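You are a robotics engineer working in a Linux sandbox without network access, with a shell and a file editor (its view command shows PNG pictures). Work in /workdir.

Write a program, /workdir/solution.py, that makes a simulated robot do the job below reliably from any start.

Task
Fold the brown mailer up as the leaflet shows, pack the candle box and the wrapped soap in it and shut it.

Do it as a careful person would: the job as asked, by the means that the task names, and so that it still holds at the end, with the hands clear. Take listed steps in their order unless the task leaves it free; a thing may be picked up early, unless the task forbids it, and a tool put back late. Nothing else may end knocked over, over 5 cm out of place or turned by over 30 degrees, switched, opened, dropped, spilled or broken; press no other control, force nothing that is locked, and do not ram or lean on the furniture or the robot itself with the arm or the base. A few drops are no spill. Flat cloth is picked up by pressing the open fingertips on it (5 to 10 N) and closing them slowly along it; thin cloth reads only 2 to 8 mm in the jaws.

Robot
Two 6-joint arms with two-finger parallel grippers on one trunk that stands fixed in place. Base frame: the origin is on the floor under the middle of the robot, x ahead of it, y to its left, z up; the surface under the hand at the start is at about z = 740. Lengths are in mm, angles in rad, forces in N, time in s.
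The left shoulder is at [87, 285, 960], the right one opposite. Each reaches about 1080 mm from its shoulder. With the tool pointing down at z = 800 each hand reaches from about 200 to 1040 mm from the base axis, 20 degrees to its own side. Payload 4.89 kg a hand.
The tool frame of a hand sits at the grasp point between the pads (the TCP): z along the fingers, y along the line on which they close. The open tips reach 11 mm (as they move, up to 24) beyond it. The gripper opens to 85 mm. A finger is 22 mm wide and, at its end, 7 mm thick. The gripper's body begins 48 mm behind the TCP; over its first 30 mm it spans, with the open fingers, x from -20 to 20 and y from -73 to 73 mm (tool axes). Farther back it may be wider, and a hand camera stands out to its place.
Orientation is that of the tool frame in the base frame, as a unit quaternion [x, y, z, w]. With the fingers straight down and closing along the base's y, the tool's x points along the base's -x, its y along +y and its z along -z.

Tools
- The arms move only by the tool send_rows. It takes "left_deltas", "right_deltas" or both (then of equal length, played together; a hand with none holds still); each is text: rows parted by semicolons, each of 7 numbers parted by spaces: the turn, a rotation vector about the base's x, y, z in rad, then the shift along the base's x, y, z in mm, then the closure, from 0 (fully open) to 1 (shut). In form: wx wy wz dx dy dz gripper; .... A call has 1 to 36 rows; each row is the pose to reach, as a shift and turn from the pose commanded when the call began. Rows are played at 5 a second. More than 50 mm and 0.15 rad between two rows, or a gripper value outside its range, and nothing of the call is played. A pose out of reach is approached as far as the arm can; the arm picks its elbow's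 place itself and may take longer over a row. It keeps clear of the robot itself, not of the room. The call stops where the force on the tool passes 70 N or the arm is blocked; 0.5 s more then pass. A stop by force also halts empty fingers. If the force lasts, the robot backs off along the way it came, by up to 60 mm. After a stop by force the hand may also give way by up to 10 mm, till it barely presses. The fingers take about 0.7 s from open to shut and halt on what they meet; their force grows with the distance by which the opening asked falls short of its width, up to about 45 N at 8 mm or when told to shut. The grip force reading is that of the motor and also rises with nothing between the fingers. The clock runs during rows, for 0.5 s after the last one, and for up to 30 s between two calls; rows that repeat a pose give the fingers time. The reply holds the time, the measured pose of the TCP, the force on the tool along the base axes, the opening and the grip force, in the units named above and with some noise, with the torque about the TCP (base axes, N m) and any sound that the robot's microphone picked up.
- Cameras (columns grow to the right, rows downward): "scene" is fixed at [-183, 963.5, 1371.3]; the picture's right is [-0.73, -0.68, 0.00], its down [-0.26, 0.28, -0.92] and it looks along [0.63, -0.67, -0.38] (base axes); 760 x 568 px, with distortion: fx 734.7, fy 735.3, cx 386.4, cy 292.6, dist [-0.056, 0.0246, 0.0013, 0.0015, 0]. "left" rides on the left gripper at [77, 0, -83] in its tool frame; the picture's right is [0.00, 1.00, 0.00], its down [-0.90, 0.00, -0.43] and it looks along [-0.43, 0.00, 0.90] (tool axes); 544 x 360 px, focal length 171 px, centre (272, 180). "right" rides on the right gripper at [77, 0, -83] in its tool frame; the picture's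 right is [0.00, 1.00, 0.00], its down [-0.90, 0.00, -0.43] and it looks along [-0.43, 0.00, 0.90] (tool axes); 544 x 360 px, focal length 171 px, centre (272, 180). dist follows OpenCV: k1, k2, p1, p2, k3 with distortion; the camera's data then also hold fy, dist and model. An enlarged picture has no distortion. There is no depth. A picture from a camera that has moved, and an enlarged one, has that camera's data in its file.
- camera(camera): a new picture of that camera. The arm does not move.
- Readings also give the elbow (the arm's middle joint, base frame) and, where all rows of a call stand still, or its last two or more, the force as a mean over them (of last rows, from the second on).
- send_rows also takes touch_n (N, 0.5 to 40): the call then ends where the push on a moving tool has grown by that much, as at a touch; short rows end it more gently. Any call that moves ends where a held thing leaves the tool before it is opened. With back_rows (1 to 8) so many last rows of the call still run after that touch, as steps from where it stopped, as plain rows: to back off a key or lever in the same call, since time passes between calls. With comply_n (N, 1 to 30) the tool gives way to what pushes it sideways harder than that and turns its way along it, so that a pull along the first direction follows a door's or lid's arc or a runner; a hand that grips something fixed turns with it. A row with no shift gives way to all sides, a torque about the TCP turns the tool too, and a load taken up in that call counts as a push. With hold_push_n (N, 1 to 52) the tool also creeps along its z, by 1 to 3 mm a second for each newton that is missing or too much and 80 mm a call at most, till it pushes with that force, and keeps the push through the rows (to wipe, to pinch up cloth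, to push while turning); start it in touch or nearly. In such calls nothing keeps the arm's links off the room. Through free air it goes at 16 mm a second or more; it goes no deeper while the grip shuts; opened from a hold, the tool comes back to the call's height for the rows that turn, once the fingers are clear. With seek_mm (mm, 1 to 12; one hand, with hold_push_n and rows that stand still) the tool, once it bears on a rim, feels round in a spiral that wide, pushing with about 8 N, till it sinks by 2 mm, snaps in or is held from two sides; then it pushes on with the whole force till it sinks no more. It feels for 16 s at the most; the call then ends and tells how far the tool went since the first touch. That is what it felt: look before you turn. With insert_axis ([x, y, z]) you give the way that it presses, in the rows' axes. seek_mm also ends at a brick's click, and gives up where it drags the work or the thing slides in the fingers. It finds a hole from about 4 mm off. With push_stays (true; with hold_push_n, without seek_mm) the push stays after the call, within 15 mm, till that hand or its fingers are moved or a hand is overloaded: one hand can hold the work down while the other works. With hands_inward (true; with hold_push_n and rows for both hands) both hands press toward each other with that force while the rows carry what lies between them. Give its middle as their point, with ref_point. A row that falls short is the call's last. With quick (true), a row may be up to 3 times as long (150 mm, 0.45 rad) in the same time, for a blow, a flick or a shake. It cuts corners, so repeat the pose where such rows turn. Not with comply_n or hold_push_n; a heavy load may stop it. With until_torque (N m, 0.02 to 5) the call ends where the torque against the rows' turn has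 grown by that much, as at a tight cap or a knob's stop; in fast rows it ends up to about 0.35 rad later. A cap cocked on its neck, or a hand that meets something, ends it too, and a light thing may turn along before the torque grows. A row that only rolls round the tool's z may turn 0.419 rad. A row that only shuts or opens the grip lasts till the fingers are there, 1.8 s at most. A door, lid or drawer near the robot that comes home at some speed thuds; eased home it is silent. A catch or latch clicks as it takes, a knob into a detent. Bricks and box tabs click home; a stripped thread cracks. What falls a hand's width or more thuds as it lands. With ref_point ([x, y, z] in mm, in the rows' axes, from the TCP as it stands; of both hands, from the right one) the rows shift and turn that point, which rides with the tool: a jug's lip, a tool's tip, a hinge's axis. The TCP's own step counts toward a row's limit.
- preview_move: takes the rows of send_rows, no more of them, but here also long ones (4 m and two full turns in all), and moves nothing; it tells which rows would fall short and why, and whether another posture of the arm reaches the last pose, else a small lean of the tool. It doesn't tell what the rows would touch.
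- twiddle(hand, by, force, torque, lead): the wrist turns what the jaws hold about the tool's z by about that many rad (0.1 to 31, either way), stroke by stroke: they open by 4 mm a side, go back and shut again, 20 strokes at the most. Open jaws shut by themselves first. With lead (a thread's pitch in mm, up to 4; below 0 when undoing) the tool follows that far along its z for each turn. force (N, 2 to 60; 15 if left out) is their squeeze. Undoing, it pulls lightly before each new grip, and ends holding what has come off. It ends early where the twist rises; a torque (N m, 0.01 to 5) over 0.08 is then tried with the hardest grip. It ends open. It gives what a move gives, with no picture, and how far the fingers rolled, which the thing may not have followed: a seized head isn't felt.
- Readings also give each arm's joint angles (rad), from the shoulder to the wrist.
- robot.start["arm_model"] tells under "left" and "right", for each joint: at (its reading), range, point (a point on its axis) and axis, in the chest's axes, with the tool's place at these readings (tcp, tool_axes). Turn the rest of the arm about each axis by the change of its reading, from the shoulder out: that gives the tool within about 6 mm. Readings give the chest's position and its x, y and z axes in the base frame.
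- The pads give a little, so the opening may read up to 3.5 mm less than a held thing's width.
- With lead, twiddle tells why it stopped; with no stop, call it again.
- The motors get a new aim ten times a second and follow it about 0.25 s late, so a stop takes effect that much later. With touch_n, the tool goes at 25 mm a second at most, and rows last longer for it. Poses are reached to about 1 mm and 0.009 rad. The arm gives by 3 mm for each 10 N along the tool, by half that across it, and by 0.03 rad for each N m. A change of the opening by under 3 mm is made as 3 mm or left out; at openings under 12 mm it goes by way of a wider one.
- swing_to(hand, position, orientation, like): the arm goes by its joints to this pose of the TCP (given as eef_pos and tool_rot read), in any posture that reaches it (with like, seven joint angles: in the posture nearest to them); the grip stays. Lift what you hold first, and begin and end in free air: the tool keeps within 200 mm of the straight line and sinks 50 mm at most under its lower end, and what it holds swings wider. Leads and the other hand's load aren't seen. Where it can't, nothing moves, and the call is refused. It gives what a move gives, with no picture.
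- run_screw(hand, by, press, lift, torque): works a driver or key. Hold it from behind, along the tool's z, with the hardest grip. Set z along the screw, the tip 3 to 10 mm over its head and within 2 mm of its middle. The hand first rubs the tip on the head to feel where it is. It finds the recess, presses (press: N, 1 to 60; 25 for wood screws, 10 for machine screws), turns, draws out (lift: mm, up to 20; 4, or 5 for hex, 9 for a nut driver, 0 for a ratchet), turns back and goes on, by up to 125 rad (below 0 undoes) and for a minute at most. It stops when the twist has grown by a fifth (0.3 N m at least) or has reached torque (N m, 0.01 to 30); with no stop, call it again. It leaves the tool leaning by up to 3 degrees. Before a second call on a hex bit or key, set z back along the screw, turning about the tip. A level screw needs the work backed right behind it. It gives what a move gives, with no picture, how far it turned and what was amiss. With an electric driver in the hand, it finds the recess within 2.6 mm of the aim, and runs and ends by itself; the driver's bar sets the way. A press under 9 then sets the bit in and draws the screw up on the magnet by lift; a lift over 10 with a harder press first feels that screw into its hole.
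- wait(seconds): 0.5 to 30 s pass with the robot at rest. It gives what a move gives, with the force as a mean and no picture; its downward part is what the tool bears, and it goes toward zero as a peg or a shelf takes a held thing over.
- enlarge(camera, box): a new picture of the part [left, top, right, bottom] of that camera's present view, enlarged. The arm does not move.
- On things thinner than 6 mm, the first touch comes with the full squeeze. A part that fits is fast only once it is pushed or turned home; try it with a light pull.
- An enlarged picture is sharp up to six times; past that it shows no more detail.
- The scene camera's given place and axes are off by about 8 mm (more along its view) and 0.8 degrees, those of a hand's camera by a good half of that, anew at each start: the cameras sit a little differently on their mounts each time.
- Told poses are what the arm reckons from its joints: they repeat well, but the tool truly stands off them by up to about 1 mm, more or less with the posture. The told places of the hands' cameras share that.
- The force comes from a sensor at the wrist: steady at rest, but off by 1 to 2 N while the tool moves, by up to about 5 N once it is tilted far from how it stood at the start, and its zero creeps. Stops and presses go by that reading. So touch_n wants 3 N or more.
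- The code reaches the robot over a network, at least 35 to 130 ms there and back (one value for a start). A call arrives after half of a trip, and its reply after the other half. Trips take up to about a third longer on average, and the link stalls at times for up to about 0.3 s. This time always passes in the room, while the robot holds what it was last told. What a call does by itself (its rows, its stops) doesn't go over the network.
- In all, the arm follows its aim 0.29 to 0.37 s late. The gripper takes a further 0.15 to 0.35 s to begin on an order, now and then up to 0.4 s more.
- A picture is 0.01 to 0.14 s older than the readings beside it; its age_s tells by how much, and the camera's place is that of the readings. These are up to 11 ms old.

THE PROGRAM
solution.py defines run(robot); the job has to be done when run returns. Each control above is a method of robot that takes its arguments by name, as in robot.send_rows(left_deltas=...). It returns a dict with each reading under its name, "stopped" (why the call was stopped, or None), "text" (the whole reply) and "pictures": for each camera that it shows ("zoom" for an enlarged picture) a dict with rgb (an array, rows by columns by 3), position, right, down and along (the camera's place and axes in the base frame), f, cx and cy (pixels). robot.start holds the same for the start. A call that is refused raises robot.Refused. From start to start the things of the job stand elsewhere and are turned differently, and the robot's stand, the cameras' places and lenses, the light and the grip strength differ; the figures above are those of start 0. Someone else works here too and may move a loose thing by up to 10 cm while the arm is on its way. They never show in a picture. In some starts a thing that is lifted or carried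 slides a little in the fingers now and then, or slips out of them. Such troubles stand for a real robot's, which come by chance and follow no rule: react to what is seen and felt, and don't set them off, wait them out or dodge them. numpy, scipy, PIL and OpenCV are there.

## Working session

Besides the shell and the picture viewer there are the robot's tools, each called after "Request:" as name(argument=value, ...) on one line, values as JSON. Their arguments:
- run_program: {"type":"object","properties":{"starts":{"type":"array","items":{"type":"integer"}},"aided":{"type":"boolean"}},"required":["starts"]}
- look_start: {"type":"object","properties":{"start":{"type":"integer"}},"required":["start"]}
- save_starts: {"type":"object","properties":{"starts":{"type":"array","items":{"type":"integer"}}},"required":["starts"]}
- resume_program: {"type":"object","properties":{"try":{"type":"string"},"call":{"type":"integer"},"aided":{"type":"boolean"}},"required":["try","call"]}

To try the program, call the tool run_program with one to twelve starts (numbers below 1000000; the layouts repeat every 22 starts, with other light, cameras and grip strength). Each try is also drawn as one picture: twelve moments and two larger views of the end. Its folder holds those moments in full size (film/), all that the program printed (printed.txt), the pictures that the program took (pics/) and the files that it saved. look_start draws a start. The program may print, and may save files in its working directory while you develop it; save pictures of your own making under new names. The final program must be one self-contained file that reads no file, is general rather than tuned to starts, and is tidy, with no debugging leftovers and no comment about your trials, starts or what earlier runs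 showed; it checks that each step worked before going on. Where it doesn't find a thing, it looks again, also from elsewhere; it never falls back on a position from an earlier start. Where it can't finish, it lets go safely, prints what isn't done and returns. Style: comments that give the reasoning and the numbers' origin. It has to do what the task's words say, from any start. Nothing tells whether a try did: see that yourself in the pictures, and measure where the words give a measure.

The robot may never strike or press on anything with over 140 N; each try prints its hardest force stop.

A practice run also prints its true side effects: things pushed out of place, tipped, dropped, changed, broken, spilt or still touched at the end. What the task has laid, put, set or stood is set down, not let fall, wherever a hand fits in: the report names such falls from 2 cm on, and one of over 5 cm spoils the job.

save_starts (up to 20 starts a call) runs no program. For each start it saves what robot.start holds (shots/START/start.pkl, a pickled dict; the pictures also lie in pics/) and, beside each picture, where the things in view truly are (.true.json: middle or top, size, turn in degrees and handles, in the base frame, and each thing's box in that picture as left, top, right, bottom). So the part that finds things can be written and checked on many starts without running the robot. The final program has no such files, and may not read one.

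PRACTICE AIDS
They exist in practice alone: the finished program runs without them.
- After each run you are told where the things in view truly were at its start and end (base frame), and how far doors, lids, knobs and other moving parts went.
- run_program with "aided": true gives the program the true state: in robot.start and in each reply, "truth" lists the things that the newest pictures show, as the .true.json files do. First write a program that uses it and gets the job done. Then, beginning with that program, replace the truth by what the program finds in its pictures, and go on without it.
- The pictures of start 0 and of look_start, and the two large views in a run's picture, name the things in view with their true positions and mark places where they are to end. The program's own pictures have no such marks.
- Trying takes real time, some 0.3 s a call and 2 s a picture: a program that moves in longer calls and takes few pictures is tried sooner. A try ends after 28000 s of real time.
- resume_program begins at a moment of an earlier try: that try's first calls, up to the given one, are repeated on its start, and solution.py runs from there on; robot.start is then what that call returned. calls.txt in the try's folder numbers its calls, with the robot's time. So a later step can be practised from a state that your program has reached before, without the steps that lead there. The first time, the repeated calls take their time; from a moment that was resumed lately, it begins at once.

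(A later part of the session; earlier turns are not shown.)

```bash
cd /workdir; ls -R runs/003_start1; cat runs/003_start1/calls.txt; cut -c1-1500 runs/003_start1/printed.txt | head -60
```

```text
runs/003_start1:
calls.txt
film
film.png
pics
printed.txt
solution.py

runs/003_start1/film:
00_0s.png
01_0s.png
02_0s.png
03_0s.png
04_0s.png
05_0s.png
06_2s.png
07_2s.png
08_2s.png
09_2s.png
10_2s.png
11_2s.png

runs/003_start1/pics:
000_left.json
000_left.png
000_right.json
000_right.png
000_scene.json
000_scene.png
001_zoom.json
001_zoom.png
002_zoom.json
002_zoom.png
003_zoom.json
003_zoom.png
004_zoom.json
004_zoom.png
005_zoom.json
005_zoom.png
006_zoom.json
006_zoom.png
007_zoom.json
007_zoom.png
008_left.json
008_left.png
1 0.1 s enlarge
2 0.2 s enlarge
3 0.3 s enlarge
4 0.5 s enlarge
5 0.6 s enlarge
6 0.7 s enlarge
7 0.9 s enlarge
8 1.0 s camera
9 1.9 s send_rows
10 2.0 s preview_move
['Refused', 'start']
[{'name': 'brown mailer', 'centre': [719.0, 64.0, 741.0], 'size': [216.0, 123.0, 3.0], 'yaw': -27.0, 'tilt': 0, 'foot_top_z': [740.0, 743.0]}, {'name': 'candle box', 'centre': [608.0, 369.0, 749.0], 'size': [150.0, 48.0, 18.0], 'yaw': 70.0, 'tilt': 0, 'foot_top_z': [740.0, 758.0]}, {'name': 'brown mailer inside', 'top': [720.0, 68.0, 743.0], 'size': [172.0, 96.0], 'yaw': -27.0}, {'name': 'wrapped soap', 'centre': [740.0, -285.0, 750.0], 'size': [85.0, 52.0, 21.0], 'yaw': 83.0, 'tilt': 0, 'foot_top_z': [740.0, 761.0]}, {'name': 'brown mailer left inner wall', 'centre': [532.0, 159.0, 741.0], 'handles': [[511.0, 169.0, 741.0]], 'moves': 'turns', 'axis': [0.45, 0.89, 0.0], 'pivot': [560.0, 145.0, 741.0], 'now': 0.0, 'shut_open': [90.0, 0.0]}, {'name': 'brown mailer left wall top', 'centre': [563.0, 143.0, 741.0], 'moves': 'turns', 'axis': [0.45, 0.89, 0.0], 'pivot':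 [566.0, 142.0, 741.0], 'now': 0.0, 'shut_open': [90.0, 0.0]}, {'name': 'brown mailer left back ear', 'centre': [642.0, 206.0, 741.0], 'handles': [[621.0, 212.0, 741.0]], 'moves': 'turns', 'axis': [0.45, 0.89, 0.0], 'pivot': [667.0, 195.0, 741.0], 'now': 0.0, 'shut_open': [90.0, 0.0]}, {'name': 'brown mailer left outer wall', 'centre': [594.0, 127.0, 741.0], 'moves': 'turns', 'axis': [0.45, 0.89, 0.0], 'pivot': [622.0, 113.0, 741.0], 'now': 0.0, 'shut_open': [90.0, 0.0]}, {'name': 'brown mailer left lid wing', 'centre': [695.0, 284.0, 741.0], 'handles': [[681.0, 306.0, 741.0]], 'moves': 'turns', 'axis': [0.45, 0.89, 0
(568, 760, 3) 2.32 times; it has an f, cx and cy of its own
(568, 760, 3) 4.63 times; it has an f, cx and cy of its own
(568, 760, 3) 4.65 times; it has an f, cx and cy of its own
(568, 760, 3) 5.07 times; it has an f, cx and cy of its own
(568, 760, 3) 4.97 times; it has an f, cx and cy of its own
(568, 760, 3) 5.08 times; it has an f, cx and cy of its own
(568, 760, 3) 5.64 times; it has an f, cx and cy of its own
{'stopped': None, 'text': 'taken', 'taken': '', 'truth': [{'name': 'brown mailer', 'centre': [719.0, 64.0, 741.0], 'size': [216.0, 123.0, 3.0], 'yaw': -27.0, 'tilt': 0, 'foot_top_z': [740.0, 743.0]}, {'name': 'candle box', 'centre': [608.0, 369.0, 749.0], 'size': [150.0, 48.0, 18.0], 'yaw': 70.0, 'tilt': 0, 'foot_top_z': [740.0, 758.0]}, {'name': 'brown mailer inside', 'top': [720.0, 68.0, 743.0], 'size': [172.0, 96.0], 'yaw': -27.0}, {'name': 'wrapped soap', 'centre': [740.0, -285.0, 750.0], 'size': [85.0, 52.0, 21.0], 'yaw': 83.0, 'tilt': 0, 'foot_top_z': [740.0, 761.0]}, {'name': 'brown mailer left inner wall', 'centre': [532.0, 159.0, 741.0], 'handles': [[511.0, 169.0, 741.0]], 'moves': 'turns', 'axis': [0.45, 0.89, 0.0], 'pivot': [560.0, 145.0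, 741.0], 'now': 0.0, 'shut_open': [90.0, 0.0]}, {'name': 'brown mailer left wall top', 'centre': [563.0, 143.0, 741.0], 'moves': 'turns', 'axis': [0.45, 0.89, 0.0], 'pivot': [566.0, 142.0, 741.0], 'now': 0.0, 'shut_open': [90.0, 0.0]}, {'name': 'brown mailer left back ear', 'centre': [642.0, 206.0, 741.0], 'handles': [[621.0, 212.0, 741.0]], 'moves': 'turns', 'axis': [0.45, 0.89, 0.0], 'pivot': [667.0, 195.0, 741.0], 'now': 0.0, 'shut_open': [90.0, 0.0]}, {'name': 'brown mailer left outer wall', 'centre': [594.0, 127.0, 741.0], 'moves': 'turns', 'axis': [0.45, 0.89, 0.0], 'pivot': [622.0, 113.0, 741.0], 'now': 0.0, 'shut_open': [90.0, 0.0]}, {'name': 'brown mailer left lid wing', 'centre': [695.0, 284.0, 741.0], 'handles': [[681.0,
        [108, 102,  79],
        [107, 102,  78],
        ...,
        [157, 159, 140],
        [158, 160, 142],
        [160, 163, 144]],

       [[107, 101,  79],
        [107, 101,  78],
        [107, 102,  78],
        ...,
        [159, 161, 142],
        [160, 162, 143],
        [161, 163, 144]],

       [[107, 102,  79],
        [108, 102,  79],
        [108, 102,  79],
        ...,
        [159, 161, 143],
        [161, 163, 145],
        [161, 165, 146]],

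       ...,

       [[128, 119,  90],
        [126, 117,  89],
        [126, 117,  89],
        ...,
        [184, 179, 157],
        [185, 179, 158],
        [189, 182, 161]],

       [[125, 116,  89],
        [125, 116,  89],
        [124, 116,  88],
        ...,
        [165, 165, 142],
        [181, 178, 156],
        [198, 191, 171]],

       [[124, 115,  88],
        [124, 116,  89],
        [123, 115,  88],
        ...,
        [146, 148, 125],
        [169, 167, 145],
        [192, 187, 166]]], shape=(360, 544, 3), dtype=uint8)}}}
{'stopped': None, 'text': "time: 1.9\nleft_eef_pos: [505.3, 242.5, 1058.0]\nleft_tool_rot: [0.0, 1.0, 0.0, 0.0]\nleft_ft_force: [-0.1, 0.0, -0.3]\nleft_torque: [0.02, -0.03, -0.01]\nleft_grip_width: 85.1\nleft_gripper_force: 0.1\nleft_joint angles: [0.096, -0.054, 0.0, 1.841, 1.789, 1.571, 0.096]\nleft_elbow: [37.0, 415.1, 1384.1]\nright_eef_pos: [521.1, -206.3, 1040.7]\nright_tool_rot: [0.0, 1.0, 0.0, 0.0]\nright_ft_force: [-0.4, -0.1, 0.1]\nright_torque: [0.02, -0.06, 0.0]\nright_grip_width: 85.1\nright_gripper_force: 0.1\nright_joint angles: [0.168, 0.028, 0.0, 1.806, 1.834, 1.571, 0.168]\nright_elbow: [70.0, -410.8, 1385.2]\nleft joints allow a turn about the tool's z of: [3.142, -2.967]\nchest position: [0.1, -0.0, 960.1]\nchest axes: [[1.0, 0.0, 0.0], [0.0, 1.0, 0.0], [0.0, 0.0, 1.0]]", 'time': 1.9, 'left_eef_pos': [505.3, 242.5, 1058.0], 'left_tool_rot': [0.0, 1.0, 0.0, 0.0], 'left_ft_force': [-0.1, 0.0, -0.3], 'left_torque': [0.02, -0.03, -0.01], 'left_grip_width': 85.1, 'left_gripper_force': 0.1, 'left_joint angles': [0.096, -0.054, 0.0, 1.841, 1.789, 1.571, 0.096], 'left_elbow': [37.0, 415.1, 1384.1], 'right_eef_pos': [521.1, -206.3, 1040.7], 'right_tool_rot': [0.0, 1.0, 0.0, 0.0], 'right_ft_force': [-0.4, -0.1, 0.1], 'right_torque':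 [0.02, -0.06, 0.0], 'right_grip_width': 85.1, 'right_gripper_force': 0.1, 'right_joint angles': [0.168, 0.028, 0.0, 1.806, 1.834, 1.571, 0.168], 'right_elbow': [70.0, -410.8, 1385.2], "left joints allow a turn about the tool's z of": [3
{'stopped': None, 'text': 'left hand would fall short: row 2 (row 2: joint 3 at its end (1 is at the shoulder); short by 511.0 mm and 0.0 rad; no clear posture reaches the last pose from here)', 'left hand would fall short': 'row 2 (row 2: joint 3 at its end (1 is at the shoulder); short by 511.0 mm and 0.0 rad; no clear posture reaches the last pose from here)', 'truth': [{'name': 'brown mailer', 'centre': [719.0, 64.0, 741.0], 'size': [216.0, 123.0, 3.0], 'yaw': -27.0, 'tilt': 0, 'foot_top_z': [740.0, 743.0]}, {'name': 'candle box', 'centre': [608.0, 369.0, 749.0], 'size': [150.0, 48.0, 18.0], 'yaw': 70.0, 'tilt': 0, 'foot_top_z': [740.0, 758.0]}, {'name': 'brown mailer inside', 'top': [720.0, 68.0, 743.0], 'size': [172.0, 96.0], 'yaw': -27.0}, {'name': 'wrapped soap', 'centre': [740.0, -285.0, 750.0], 'size': [85.0, 52.0, 21.0], 'yaw': 83.0, 'tilt': 0, 'foot_top_z': [740.0, 761.0]}, {'name': 'brown mailer left inner wall', 'centre': [532.0, 159.0, 741.0], 'handles': [[511.0, 169.0, 741.0]], 'moves': 'turns', 'axis': [0.45, 0.89, 0.0], 'pivot': [560.0, 145.0, 741.0], 'now': 0.0, 'shut_open': [90.0, 0.0]}, {'name': 'brown mailer left wall top', 'centre': [563.0, 143.0, 741.0], 'moves': 'turns', 'axis': [0.45, 0.89, 0.0], 'pivot': [566.0, 142.0, 741.0], 'now': 0.0, 'shut_open': [90.0, 0.0]}, {'name': 'brown mailer left back ear', 'centre': [642.0, 206.0, 741.0], 'handles': [[621.0, 212.0, 741.0]], 'moves': 'turns', 'axis': [0.45, 0.89, 0.0], 'pivot': [667.0, 195.0, 741.0], 'n
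```

View /workdir/runs/003_start1/pics/001_zoom.png

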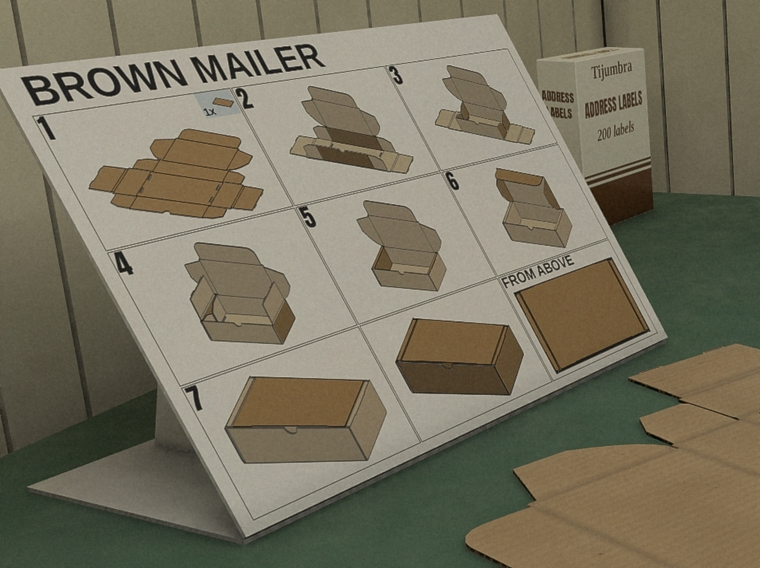

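```bash
cd /workdir; cat > tmp/geo.py <<'E'
import json, numpy as np, collections
acc=collections.defaultdict(list)
for s in range(22):
    T={}
    for c in ['scene','left','right']:
        for t in json.load(open(f'shots/{s}/pics/000_{c}.true.json'))['things']: T[t['name']]=t
    m=T['brown mailer']; c=np.array(m['centre']); 
    # refine yaw
    a=np.radians(m['yaw']); Rm=np.array([[np.cos(a),-np.sin(a),0],[np.sin(a),np.cos(a),0],[0,0,1]])
    for n,t in T.items():
        if 'pivot' in t:
            acc[n].append(np.r_[(np.array(t['centre'])-c)@Rm,(np.array(t['pivot'])-c)@Rm,np.array(t['axis'])@Rm,(np.array(t.get('handles',[c])[0])-c)@Rm,t['shut_open']])
np.set_printoptions(precision=1,suppress=True,linewidth=200)
for n in sorted(acc): print(f'{n[13:]:20s}',len(acc[n]),np.mean(acc[n],0))
E
python3 tmp/geo.py
```

```text
back wall            16 [ 0.1 93.1  0.  -0.  61.5  0.   1.  -0.   0.   0.   0.   0.  90.   0. ]
front wall           21 [ -0.1 -92.9   0.   -0.2 -61.5   0.   -1.    0.    0.    0.    0.    0.   90.    0. ]
left back ear        18 [-132.3   91.6    0.  -105.    93.5    0.     0.     1.     0.  -154.3   87.7    0.    90.     0. ]
left front ear       19 [-132.3  -91.6    0.  -104.9  -93.7    0.     0.     1.     0.  -154.3  -87.8    0.    90.     0. ]
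left inner wall      18 [-209.1   -0.1    0.  -178.1    0.     0.     0.     1.     0.  -232.5   -0.2    0.    90.     0. ]
left lid wing        10 [-120.8  185.3    0.   -97.1  182.6    0.     0.     1.     0.  -143.3  198.2    0.    90.     0. ]
left outer wall      19 [-139.9    0.     0.  -108.2   -0.     0.     0.     1.     0.     0.     0.     0.    90.     0. ]
left wall top        18 [-174.9   -0.     0.  -171.4    0.1    0.     0.     1.     0.     0.     0.     0.    90.     0. ]
lid                  7 [ -0.4 184.4   0.   -0.1 124.3   0.    1.   -0.    0.    0.    0.    0.   90.    0. ]
right back ear       17 [132.4  91.7   0.  105.   93.7   0.   -0.   -1.    0.  154.5  87.7   0.   90.    0. ]
right front ear      17 [132.3 -91.7   0.  104.9 -93.7   0.   -0.   -1.    0.  154.4 -87.9   0.   90.    0. ]
right inner wall     15 [209.1  -0.    0.  178.    0.    0.   -0.   -1.    0.  232.3  -0.3   0.   90.    0. ]
right lid wing       8 [120.4 185.4   0.   97.1 182.8   0.   -0.   -1.    0.  143.2 198.2   0.   90.    0. ]
right outer wall     16 [139.9  -0.1   0.  108.4  -0.    0.   -0.   -1.    0.    0.    0.    0.   90.    0. ]
right wall top       15 [174.8  -0.1   0.  171.3   0.1   0.   -0.   -1.    0.    0.    0.    0.   90.    0. ]
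tuck flap            6 [ -0.2 272.2   0.   -0.3 244.1   0.    1.   -0.    0.   -0.  292.3   0.   90.    0. ]
```

```bash
cd /workdir; cat > solution.py <<'E'
import numpy as np, cv2, pickle
from scipy.spatial.transform import Rotation as R
def run(robot):
    s=robot.start
    st={h:(np.array(s[h+'_eef_pos']),R.from_quat(s[h+'_tool_rot'])) for h in ('left','right')}
    def go(h,p,r,g=0):
        p0,r0=st[h]; p=np.array(p,float)
        w=(r*r0.inv()).as_rotvec(); d=p-p0
        n=int(max(np.linalg.norm(w)/0.14,np.linalg.norm(d)/45))+1
        rows=';'.join(' '.join('%.4f'%v for v in np.r_[w*k/n,d*k/n,g]) for k in range(1,n+1))
        out=robot.send_rows(**{h+'_deltas':rows}); st[h]=(p,r); print(out['text'],list(out['pictures']))
        return out
    D=R.from_quat([0,1,0,0])
    go('right',[520,-400,1040],D)
    # look straight down over the blank
    go('left',[730,110,1000],R.from_euler('y',25.5,degrees=True)*D)
    r=robot.camera(camera='left')
    for box in ([136,60,408,300],[136,60,272,180],[272,60,408,180],[136,150,272,270],[272,150,408,270]):
        robot.enlarge(camera='left',box=box)
    go('left',[900,60,1020],R.from_euler('y',-25,degrees=True)*D)
    r=robot.camera(camera='left')
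    robot.enlarge(camera='left',box=[100,40,440,270])
    robot.camera(camera='scene')
E
```

```text
(no output)
```

Request:
run_program(starts=[1])

```text
start 1: the program ran to its end; ended at 7 s after 12 calls; force stops 0; side effects: none; picture: runs/004_start1/film.png
truly, at the start (base frame, mm): brown mailer middle [719.0, 64.0, 741.0], turned -27.0 degrees; candle box middle [608.0, 369.0, 749.0], turned 70.0 degrees; brown mailer inside top [720.0, 68.0, 743.0], turned -27.0 degrees; wrapped soap middle [740.0, -285.0, 750.0], turned 83.0 degrees; brown mailer left inner wall middle [532.0, 159.0, 741.0], turned to 0.0 degrees (shut 90.0, open 0.0); brown mailer left wall top middle [563.0, 143.0, 741.0], turned to 0.0 degrees (shut 90.0, open 0.0); brown mailer left back ear middle [642.0, 206.0, 741.0], turned to 0.0 degrees (shut 90.0, open 0.0); brown mailer left outer wall middle [594.0, 127.0, 741.0], turned to 0.0 degrees (shut 90.0, open 0.0); brown mailer left lid wing middle [695.0, 284.0, 741.0], turned to 0.0 degrees (shut 90.0, open 0.0); brown mailer left front ear middle [559.0, 42.0, 741.0], turned to -0.0 degrees (shut 90.0, open 0.0); brown mailer front wall middle [677.0, -19.0, 741.0], turned to 0.0 degrees (shut 90.0, open 0.0); brown mailer back wall middle [761.0, 147.0, 741.0], turned to -0.0 degrees (shut 90.0, open 0.0); brown mailer right front ear middle [795.0, -78.0, 741.0], turned to -0.0 degrees (shut 90.0, open 0.0); brown mailer lid middle [802.0, 229.0, 741.0], turned to -0.0 degrees (shut 90.0, open 0.0)
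truly, at the end (base frame, mm): brown mailer middle [719.0, 64.0, 741.0], turned -27.0 degrees; candle box middle [608.0, 369.0, 749.0], turned 70.0 degrees; brown mailer inside top [720.0, 68.0, 743.0], turned -27.0 degrees; wrapped soap middle [740.0, -285.0, 750.0], turned 83.0 degrees; mailer leaflet middle [1101.0, 97.0, 873.0], turned -101.0 degrees; brown mailer right back ear middle [878.0, 86.0, 741.0], turned to 0.0 degrees (shut 90.0, open 0.0); brown mailer right wall top middle [875.0, -15.0, 741.0], turned to 0.0 degrees (shut 90.0, open 0.0); brown mailer right outer wall middle [843.0, 1.0, 741.0], turned to 0.0 degrees (shut 90.0, open 0.0); brown mailer right inner wall middle [905.0, -30.0, 741.0], turned to 0.0 degrees (shut 90.0, open 0.0); brown mailer right lid wing middle [910.0, 175.0, 741.0], turned to 0.0 degrees (shut 90.0, open 0.0); brown mailer back wall middle [761.0, 147.0, 741.0], turned to -0.0 degrees (shut 90.0, open 0.0); brown mailer right front ear middle [795.0, -78.0, 741.0], turned to -0.0 degrees (shut 90.0, open 0.0); brown mailer lid middle [802.0, 229.0, 741.0], turned to -0.0 degrees (shut 90.0, open 0.0); brown mailer front wall middle [677.0, -19.0, 741.0], turned to 0.0 degrees (shut 90.0, open 0.0); brown mailer tuck flap middle [842.0, 307.0, 741.0], turned to -0.0 degrees (shut 90.0, open 0.0); brown mailer left back ear middle [642.0, 206.0, 741.0], turned to 0.0 degrees (shut 90.0, open 0.0)
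truly, parts that move: brown mailer left inner wall turns from 90 (shut) to 0 (open) degrees: 0 at the start, 0 to 0 on the way, 0 at the end; brown mailer left wall top turns from 90 (shut) to 0 (open) degrees: 0 at the start, 0 to 0 on the way, 0 at the end; brown mailer left back ear turns from 90 (shut) to 0 (open) degrees: 0 at the start, 0 to 0 on the way, 0 at the end; brown mailer left outer wall turns from 90 (shut) to 0 (open) degrees: 0 at the start, 0 to 0 on the way, 0 at the end; brown mailer left lid wing turns from 90 (shut) to 0 (open) degrees: 0 at the start, 0 to 0 on the way, 0 at the end; brown mailer left front ear turns from 90 (shut) to 0 (open) degrees: -0 at the start, -0 to -0 on the way, -0 at the end; brown mailer front wall turns from 90 (shut) to 0 (open) degrees: 0 at the start, 0 to 0 on the way, 0 at the end; brown mailer back wall turns from 90 (shut) to 0 (open) degrees: -0 at the start, -0 to -0 on the way, -0 at the end
time: 1.8
left_eef_pos: [505.5, 242.5, 1048.1]
left_tool_rot: [0.0, 1.0, 0.0, 0.0]
left_ft_force: [-0.1, -0.4, -0.4]
left_torque: [0.05, -0.02, 0.01]
left_grip_width: 85.1
left_gripper_force: 0.1
left_joint angles: [0.096, -0.047, 0.0, 1.861, 1.815, 1.571, 0.096]
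left_elbow: [39.3, 414.9, 1385.0]
right_eef_pos: [519.7, -400.5, 1040.3]
right_tool_rot: [0.0, 1.0, 0.002, 0.0]
right_ft_force: [-0.5, -0.7, -0.8]
right_torque: [0.11, -0.08, 0.0]
right_grip_width: 85.1
right_gripper_force: 0.1
right_joint angles: [-0.255, -0.091, 0.0, 1.923, 1.831, 1.567, -0.255]
right_elbow: [24.0, -403.0, 1382.7]
right joints allow a turn about the tool's z of: [3.316, -2.793]
chest position: [0.1, -0.0, 960.1]
chest axes: [[1.0, -0.0001, 0.0], [0.0001, 1.0, 0.0], [0.0, 0.0, 1.0]] []
time: 3.7
left_eef_pos: [729.7, 109.2, 1000.3]
left_tool_rot: [0.002, 0.975, 0.001, -0.221]
left_ft_force: [0.5, -0.6, 0.4]
left_torque: [0.03, 0.04, -0.03]
left_grip_width: 85.1
left_gripper_force: 0.0
left_joint angles: [0.222, 0.942, 0.0, 0.497, 1.004, 1.48, 0.197]
left_elbow: [394.0, 338.2, 1210.0]
right_eef_pos: [520.1, -400.3, 1040.2]
right_tool_rot: [0.0, 1.0, 0.0, 0.0]
right_ft_force: [-0.4, -1.0, 0.1]
right_torque: [0.14, -0.05, 0.0]
right_grip_width: 85.1
right_gripper_force: 0.1
right_joint angles: [-0.251, -0.091, 0.0, 1.922, 1.833, 1.571, -0.251]
right_elbow: [25.2, -404.0, 1382.9]
left joints allow a turn about the tool's z of: [3.142, -2.793]
chest position: [0.2, -0.1, 960.1]
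chest axes: [[1.0, -0.0001, -0.0001], [0.0001, 1.0, 0.0001], [0.0001, -0.0001, 1.0]] []
time: 6.6
left_eef_pos: [899.5, 60.2, 1020.1]
left_tool_rot: [-0.001, 0.977, -0.001, 0.214]
left_ft_force: [-0.4, 1.2, 0.5]
left_torque: [-0.15, -0.04, -0.03]
left_grip_width: 85.1
left_gripper_force: 0.2
left_joint angles: [0.29, 0.881, 0.0, 0.77, 2.066, 1.688, 0.265]
left_elbow: [371.9, 320.0, 1229.9]
right_eef_pos: [519.9, -400.0, 1040.3]
right_tool_rot: [0.0, 1.0, 0.0, 0.0]
right_ft_force: [-0.2, -1.0, -0.6]
right_torque: [0.16, -0.04, 0.0]
right_grip_width: 85.1
right_gripper_force: 0.1
right_joint angles: [-0.251, -0.091, 0.0, 1.922, 1.831, 1.571, -0.251]
right_elbow: [25.2, -404.0, 1382.9]
left joints allow a turn about the tool's z of: [3.316, -2.793]
chest position: [0.1, -0.0, 960.1]
chest axes: [[1.0, 0.0, 0.0], [0.0, 1.0, 0.0], [0.0, 0.0, 1.0]] []
```

```bash
cd /workdir; ls runs/004_start1/pics/*.png; python3 -c "
import cv2,numpy as np,glob
f=sorted(glob.glob('runs/004_start1/pics/*_zoom.png'))
ims=[cv2.imread(x) for x in f]; print([i.shape for i in ims])
cv2.imwrite('tmp/a.png',np.vstack([np.hstack(ims[k:k+2]) for k in (0,2,4)]))
"
```

```text
runs/004_start1/pics/000_left.png
runs/004_start1/pics/000_right.png
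runs/004_start1/pics/000_scene.png
runs/004_start1/pics/003_left.png
runs/004_start1/pics/004_zoom.png
runs/004_start1/pics/005_zoom.png
runs/004_start1/pics/006_zoom.png
runs/004_start1/pics/007_zoom.png
runs/004_start1/pics/008_zoom.png
runs/004_start1/pics/011_left.png
runs/004_start1/pics/012_zoom.png
runs/004_start1/pics/013_scene.png
[(360, 544, 3), (360, 544, 3), (360, 544, 3), (360, 544, 3), (360, 544, 3), (360, 544, 3)]
```

View /workdir/tmp/a.png

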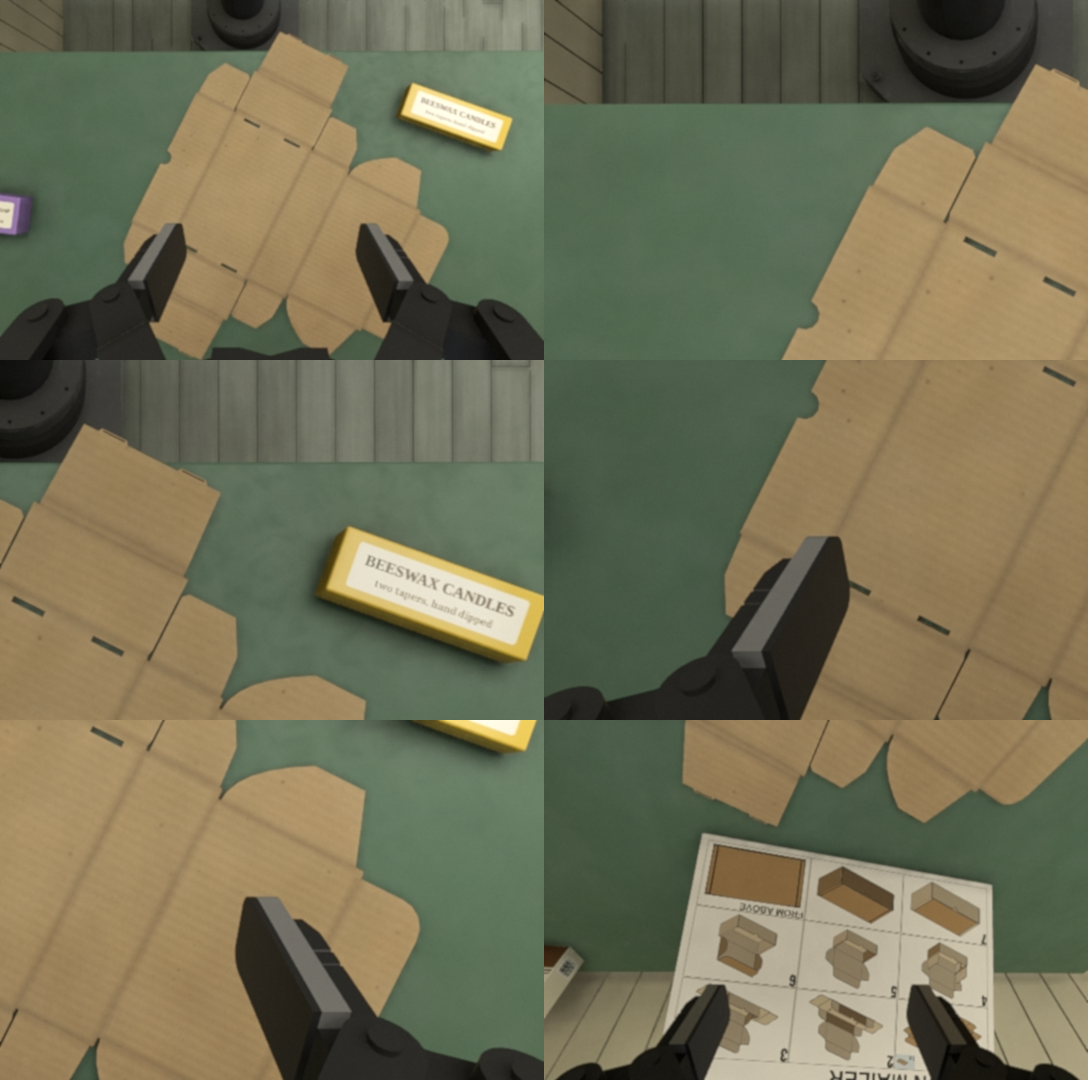

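```bash
cd /workdir; cat > tmp/rect.py <<'E'
import cv2, numpy as np, json
def load(p):
    c=json.load(open(p+'.json')); c['rgb']=cv2.imread(p+'.png')
    for k in ('position','right','down','along'): c[k]=np.array(c[k])
    return c
def proj(c,P):
    d=P-c['position']; z=d@c['along']; x=d@c['right']/z; y=d@c['down']/z
    if 'dist' in c:
        k1,k2,p1,p2,k3=c['dist']; r2=x*x+y*y; f=1+k1*r2+k2*r2*r2+k3*r2**3
        x,y=x*f+2*p1*x*y+p2*(r2+2*x*x), y*f+p1*(r2+2*y*y)+2*p2*x*y
    return np.stack([c['cx']+c['f']*x,c['cy']+c.get('fy',c['f'])*y],-1)
def rect(c,ctr,yaw,z,s=2.5,xr=(-260,260),yr=(-150,320)):
    a=np.radians(yaw); u=np.array([np.cos(a),np.sin(a),0]); v=np.array([-np.sin(a),np.cos(a),0])
    X,Y=np.meshgrid(np.arange(xr[0],xr[1],1/s),np.arange(yr[1],yr[0],-1/s))
    P=np.array([ctr[0],ctr[1],z])+X[...,None]*u+Y[...,None]*v
    q=proj(c,P).astype(np.float32)-0.5
    return cv2.remap(c['rgb'],q[...,0],q[...,1],cv2.INTER_CUBIC)
if __name__=='__main__':
    out=None
    for n in ('004','005','006','007','008'):
        im=rect(load('runs/004_start1/pics/%s_zoom'%n),(719,64),-27,743)
        if out is None: out=im
        else:
            m=cv2.erode((im.max(2)>0).astype(np.uint8),np.ones((9,9)))>0; out[m]=im[m]
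    for x in range(-250,251,50): cv2.line(out,(int((x+260)*2.5),0),(int((x+260)*2.5),2000),(255,255,255),1); cv2.putText(out,str(x),(int((x+260)*2.5),12),0,.4,(0,0,255))
    for y in range(-150,321,50): cv2.line(out,(0,int((320-y)*2.5)),(2000,int((320-y)*2.5)),(255,255,255),1); cv2.putText(out,str(y),(0,int((320-y)*2.5)),0,.4,(0,0,255))
    cv2.imwrite('tmp/a.png',out)
E
python3 tmp/rect.py
```

```text
(no output)
```

View /workdir/tmp/a.png

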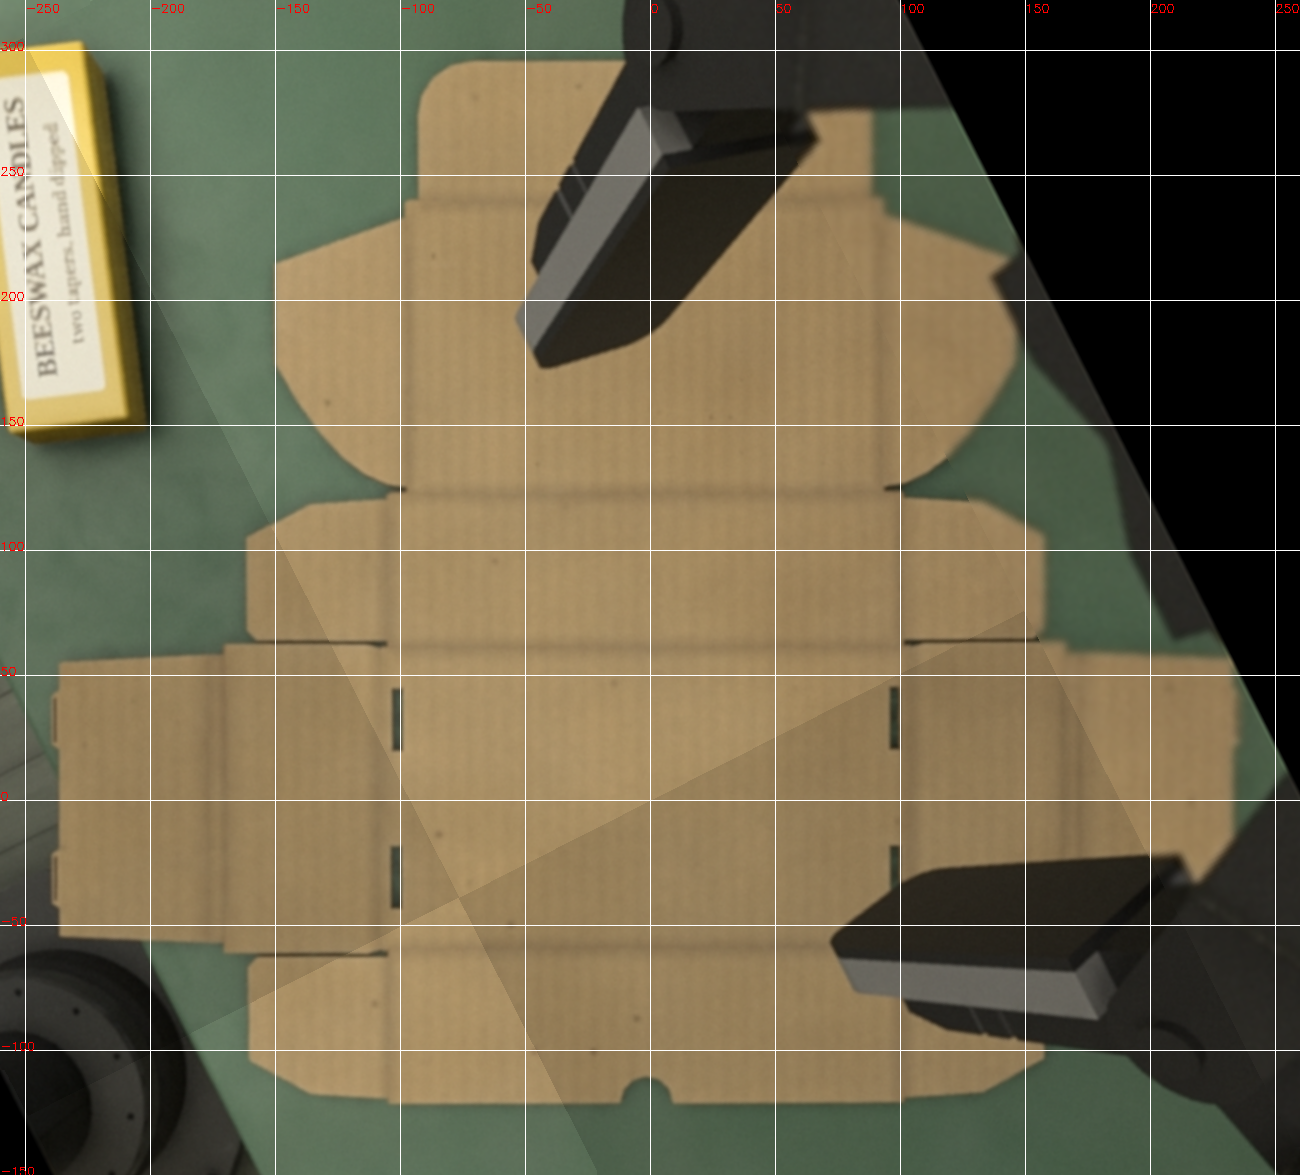

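```bash
cd /workdir; mkdir -p dev; cat > dev/lib0.py <<'E'
import numpy as np, cv2, pickle
from scipy.spatial.transform import Rotation as R
np.set_printoptions(precision=1,suppress=True,linewidth=220)
LOG=open('log.txt','w')
def log(*a): print(*a,file=LOG,flush=True)
def unit(v): v=np.array(v,float); return v/np.linalg.norm(v)
def frame(z,x):
    z=unit(z); x=np.array(x,float); x=unit(x-z*(x@z)); return R.from_matrix(np.c_[x,np.cross(z,x),z])
def tip_reach(w):
    return 11+np.sqrt(57.5**2-(w/2-5.5)**2)-44.0
class Bot:
    def __init__(s,robot):
        s.r=robot; st=robot.start; s.last=st; s.T={}
        s.cmd={h:[np.array(st[h+'_eef_pos']),R.from_quat(st[h+'_tool_rot']),1-min(85,st[h+'_grip_width'])/85] for h in ('left','right')}
        s.note(st)
    def note(s,o):
        for t in o.get('truth') or []: s.T[t['name'].replace('brown mailer ','')]=t
        s.fresh=[t['name'].replace('brown mailer ','') for t in o.get('truth') or []]
    def angles(s):
        ab=lambda n:''.join(w[0] for w in n.split()).upper()
        m=s.T.get('brown mailer',{})
        return 'M%s %s t%s '%(m.get('centre'),m.get('yaw'),m.get('tilt'))+' '.join('%s=%.0f'%(ab(n),s.T[n]['now']) for n in sorted(s.fresh) if 'now' in s.T[n])
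    def show(s,tag=''):
        o=s.last
        log('%-12s t=%.1f'%(tag,o.get('time',0)),' | '.join('%s %s F%s w%.1f'%(h[0],s.tom(np.array(o[h+'_eef_pos'])),s.M.inv().apply(o[h+'_ft_force']),o[h+'_grip_width']) for h in ('left','right')),o['stopped'] or '','\n      ',s.angles())
    def setm(s):
        m=s.T['brown mailer']; s.o=np.array([m['centre'][0],m['centre'][1],740.]); s.M=R.from_euler('z',m['yaw'],degrees=True)
    def tom(s,p): return s.M.inv().apply(p-s.o)
    def pose(s,tip,z,x,w,finger=0):
        """tip: point in the mailer frame; returns TCP pose"""
        r=s.M*frame(z,x)
        p=s.o+s.M.apply(np.array(tip,float))-r.apply([0,finger*(w/2+3.5),tip_reach(w)])
        return [p,r,1-w/85]
    def go(s,left=None,right=None,step=40,tag='',hold=0,**kw):
        W={h:w for h,w in (('left',left),('right',right)) if w is not None}
        n=len(next(iter(W.values()))); rows={h:[] for h in W}; cur={h:s.cmd[h] for h in W}
        for k in range(n):
            m=1
            for h in W:
                m=max(m,int(np.ceil(np.linalg.norm(W[h][k][0]-cur[h][0])/step)),int(np.ceil((W[h][k][1]*cur[h][1].inv()).magnitude()/0.14)))
            for h in W:
                a,b=cur[h],W[h][k]; rv=(b[1]*a[1].inv()).as_rotvec()
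                rows[h]+=[[a[0]+(b[0]-a[0])*j/m,R.from_rotvec(rv*j/m)*a[1],a[2]+(b[2]-a[2])*j/m] for j in range(1,m+1)]; cur[h]=b
        for h in W: rows[h]+=[rows[h][-1]]*hold
        N=len(rows[h])
        for i in range(0,N,36):
            arg={h+'_deltas':';'.join(' '.join('%.4f'%v for v in np.r_[(q[1]*s.cmd[h][1].inv()).as_rotvec(),q[0]-s.cmd[h][0],np.clip(q[2],0,1)]) for q in rows[h][i:i+36]) for h in W}
            o=s.r.send_rows(**arg,**kw); s.last=o; s.note(o)
            for h in W: s.cmd[h]=list(rows[h][i:i+36][-1])
            extra=[l for l in o['text'].split('\n') if not l.startswith(('time','left_','right_','chest','left joints','right joints'))]
            if extra: log('   >>',extra)
            if o['stopped'] or 'hold_push_n' in kw:
                for h in W: s.cmd[h][0]=np.array(o[h+'_eef_pos']); s.cmd[h][1]=R.from_quat(o[h+'_tool_rot'])
                break
        s.show(tag); return o
    def pic(s,cam='scene',at=None,half=200):
        if at is None: o=s.r.camera(camera=cam)
        else:
            c=s.r.start['pictures']['scene'] if 'pictures' in s.r.start and 'scene' in s.r.start['pictures'] else s.r.camera(camera='scene')['pictures']['scene']
            d=s.o+s.M.apply(at)-c['position']; z=d@c['along']; u=c['cx']+c['f']*(d@c['right'])/z; v=c['cy']+c['f']*(d@c['down'])/z; k=half*c['f']/z
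            o=s.r.enlarge(camera='scene',box=[int(max(0,u-k)),int(max(0,v-k*.75)),int(min(759,u+k)),int(min(567,v+k*.75))])
        s.note(o); log('   pic',s.angles()); return o
def lean(dx,dy):
    """tool z for a body leaning by dx, dy degrees toward +x, +y"""
    return unit([-np.tan(np.radians(dx)),-np.tan(np.radians(dy)),-1])
E
cat > dev/e1.py <<'E'
def run(robot):
    b=Bot(robot); b.setm(); b.show('start')
    # holder: left hand on the base, leaning to the back left; lifter: right hand at the front edge
    zl=lean(-20,20); xl=[-1,0,0]
    zr=lean(10,-15)
    b.go(left=[b.pose([-60,20,100],zl,[0,-1,0],0)],right=[b.pose([60,-135,100],zr,[0,-1,0],0)],tag='over')
    b.go(left=[b.pose([-60,20,15],zl,[0,-1,0],0)],right=[b.pose([60,-145,15],zr,[0,-1,0],0)],tag='low')
    b.pic(at=[0,-50,50])
    b.go(right=[b.pose([60,-145,-5],zr,[0,-1,0],0)],step=2,touch_n=4,tag='touch R')
    b.go(left=[b.pose([-60,20,-5],zl,[0,-1,0],0)],step=2,touch_n=4,tag='touch L')
    b.go(left=[b.cmd['left']],hold=3,tag='still')
    for k in range(3):
        c=b.cmd['left']; b.go(left=[[c[0]+[0,0,-1.5],c[1],c[2]]],hold=2,tag='press')
    c=b.cmd['right']; b.go(right=[[c[0]+[0,0,1.5],c[1],c[2]]],hold=2,tag='up')
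    b.pic(at=[0,-50,50],half=120)
    for k in range(12):
        c=b.cmd['right']; b.go(right=[[c[0]+b.M.apply([0,1.5,0]),c[1],c[2]]],hold=2,tag='in')
    b.pic(at=[0,-50,50],half=120)
E
cat dev/lib0.py dev/e1.py > solution.py
```

```text
(no output)
```

Request:
run_program(starts=[2], aided=true)

```text
start 2: the program ran to its end; ended at 30 s after 24 calls; force stops 0; side effects: farm mailer is still touched; picture: runs/005_start2/film.png
truly, at the start (base frame, mm): brown mailer middle [634.0, -88.0, 741.0], turned -100.0 degrees; candle box middle [610.0, 306.0, 749.0], turned 125.0 degrees; brown mailer inside top [638.0, -89.0, 743.0], turned -100.0 degrees; wrapped soap middle [623.0, -494.0, 750.0], turned 11.0 degrees; brown mailer left front ear middle [567.0, 59.0, 741.0], turned to -0.0 degrees (shut 90.0, open 0.0); brown mailer right inner wall middle [597.0, -294.0, 741.0], turned to 0.0 degrees (shut 90.0, open 0.0); brown mailer right wall top middle [603.0, -260.0, 741.0], turned to 0.0 degrees (shut 90.0, open 0.0); brown mailer right front ear middle [520.0, -202.0, 741.0], turned to -0.0 degrees (shut 90.0, open 0.0); brown mailer right outer wall middle [609.0, -226.0, 741.0], turned to 0.0 degrees (shut 90.0, open 0.0); brown mailer left wall top middle [665.0, 84.0, 741.0], turned to 0.0 degrees (shut 90.0, open 0.0); brown mailer left outer wall middle [658.0, 50.0, 741.0], turned to 0.0 degrees (shut 90.0, open 0.0); brown mailer left inner wall middle [671.0, 118.0, 741.0], turned to 0.0 degrees (shut 90.0, open 0.0); brown mailer front wall middle [542.0, -72.0, 741.0], turned to 0.0 degrees (shut 90.0, open 0.0); brown mailer right back ear middle [701.0, -234.0, 741.0], turned to 0.0 degrees (shut 90.0, open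 0.0); brown mailer left back ear middle [747.0, 26.0, 741.0], turned to 0.0 degrees (shut 90.0, open 0.0); brown mailer back wall middle [726.0, -104.0, 741.0], turned to -0.0 degrees (shut 90.0, open 0.0)
truly, at the end (base frame, mm): brown mailer middle [634.0, -88.0, 741.0], turned -100.0 degrees; candle box middle [610.0, 306.0, 749.0], turned 125.0 degrees; brown mailer inside top [638.0, -89.0, 743.0], turned -100.0 degrees; wrapped soap middle [623.0, -494.0, 750.0], turned 11.0 degrees; brown mailer front wall middle [543.0, -72.0, 742.0], turned to -0.0 degrees (shut 90.0, open 0.0); brown mailer left outer wall middle [659.0, 50.0, 741.0], turned to 0.0 degrees (shut 90.0, open 0.0); brown mailer right front ear middle [520.0, -202.0, 742.0], turned to -0.0 degrees (shut 90.0, open 0.0); brown mailer left back ear middle [747.0, 26.0, 741.0], turned to 0.0 degrees (shut 90.0, open 0.0); brown mailer back wall middle [726.0, -104.0, 741.0], turned to 0.0 degrees (shut 90.0, open 0.0); brown mailer left wall top middle [665.0, 84.0, 742.0], turned to -0.0 degrees (shut 90.0, open 0.0); brown mailer left front ear middle [567.0, 59.0, 741.0], turned to 0.0 degrees (shut 90.0, open 0.0); brown mailer left inner wall middle [671.0, 118.0, 742.0], turned to -0.0 degrees (shut 90.0, open 0.0); brown mailer right outer wall middle [609.0, -226.0, 742.0], turned to -0.0 degrees (shut 90.0, open 0.0); brown mailer left lid wing middle [838.0, -2.0, 741.0], turned to 0.0 degrees (shut 90.0, open 0.0); brown mailer lid middle [815.0, -120.0, 741.0], turned to -0.0 degrees (shut 90.0, open 0.0); brown mailer right wall top middle [603.0, -260.0, 742.0], turned to -0.0 degrees (shut 90.0, open 0.0)
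truly, parts that move: brown mailer left front ear turns from 90 (shut) to 0 (open) degrees: -0 at the start, -0 to -0 on the way, 0 at the end; brown mailer right inner wall turns from 90 (shut) to 0 (open) degrees: 0 at the start, 0 to 0 on the way, 0 at the end; brown mailer right wall top turns from 90 (shut) to 0 (open) degrees: 0 at the start, 0 to 0 on the way, -0 at the end; brown mailer right front ear turns from 90 (shut) to 0 (open) degrees: -0 at the start, -0 to -0 on the way, -0 at the end; brown mailer right outer wall turns from 90 (shut) to 0 (open) degrees: 0 at the start, 0 to 0 on the way, -0 at the end; brown mailer left wall top turns from 90 (shut) to 0 (open) degrees: 0 at the start, 0 to 0 on the way, -0 at the end; brown mailer left outer wall turns from 90 (shut) to 0 (open) degrees: 0 at the start, 0 to 0 on the way, 0 at the end; brown mailer left inner wall turns from 90 (shut) to 0 (open) degrees: 0 at the start, 0 to 0 on the way, -0 at the end
```

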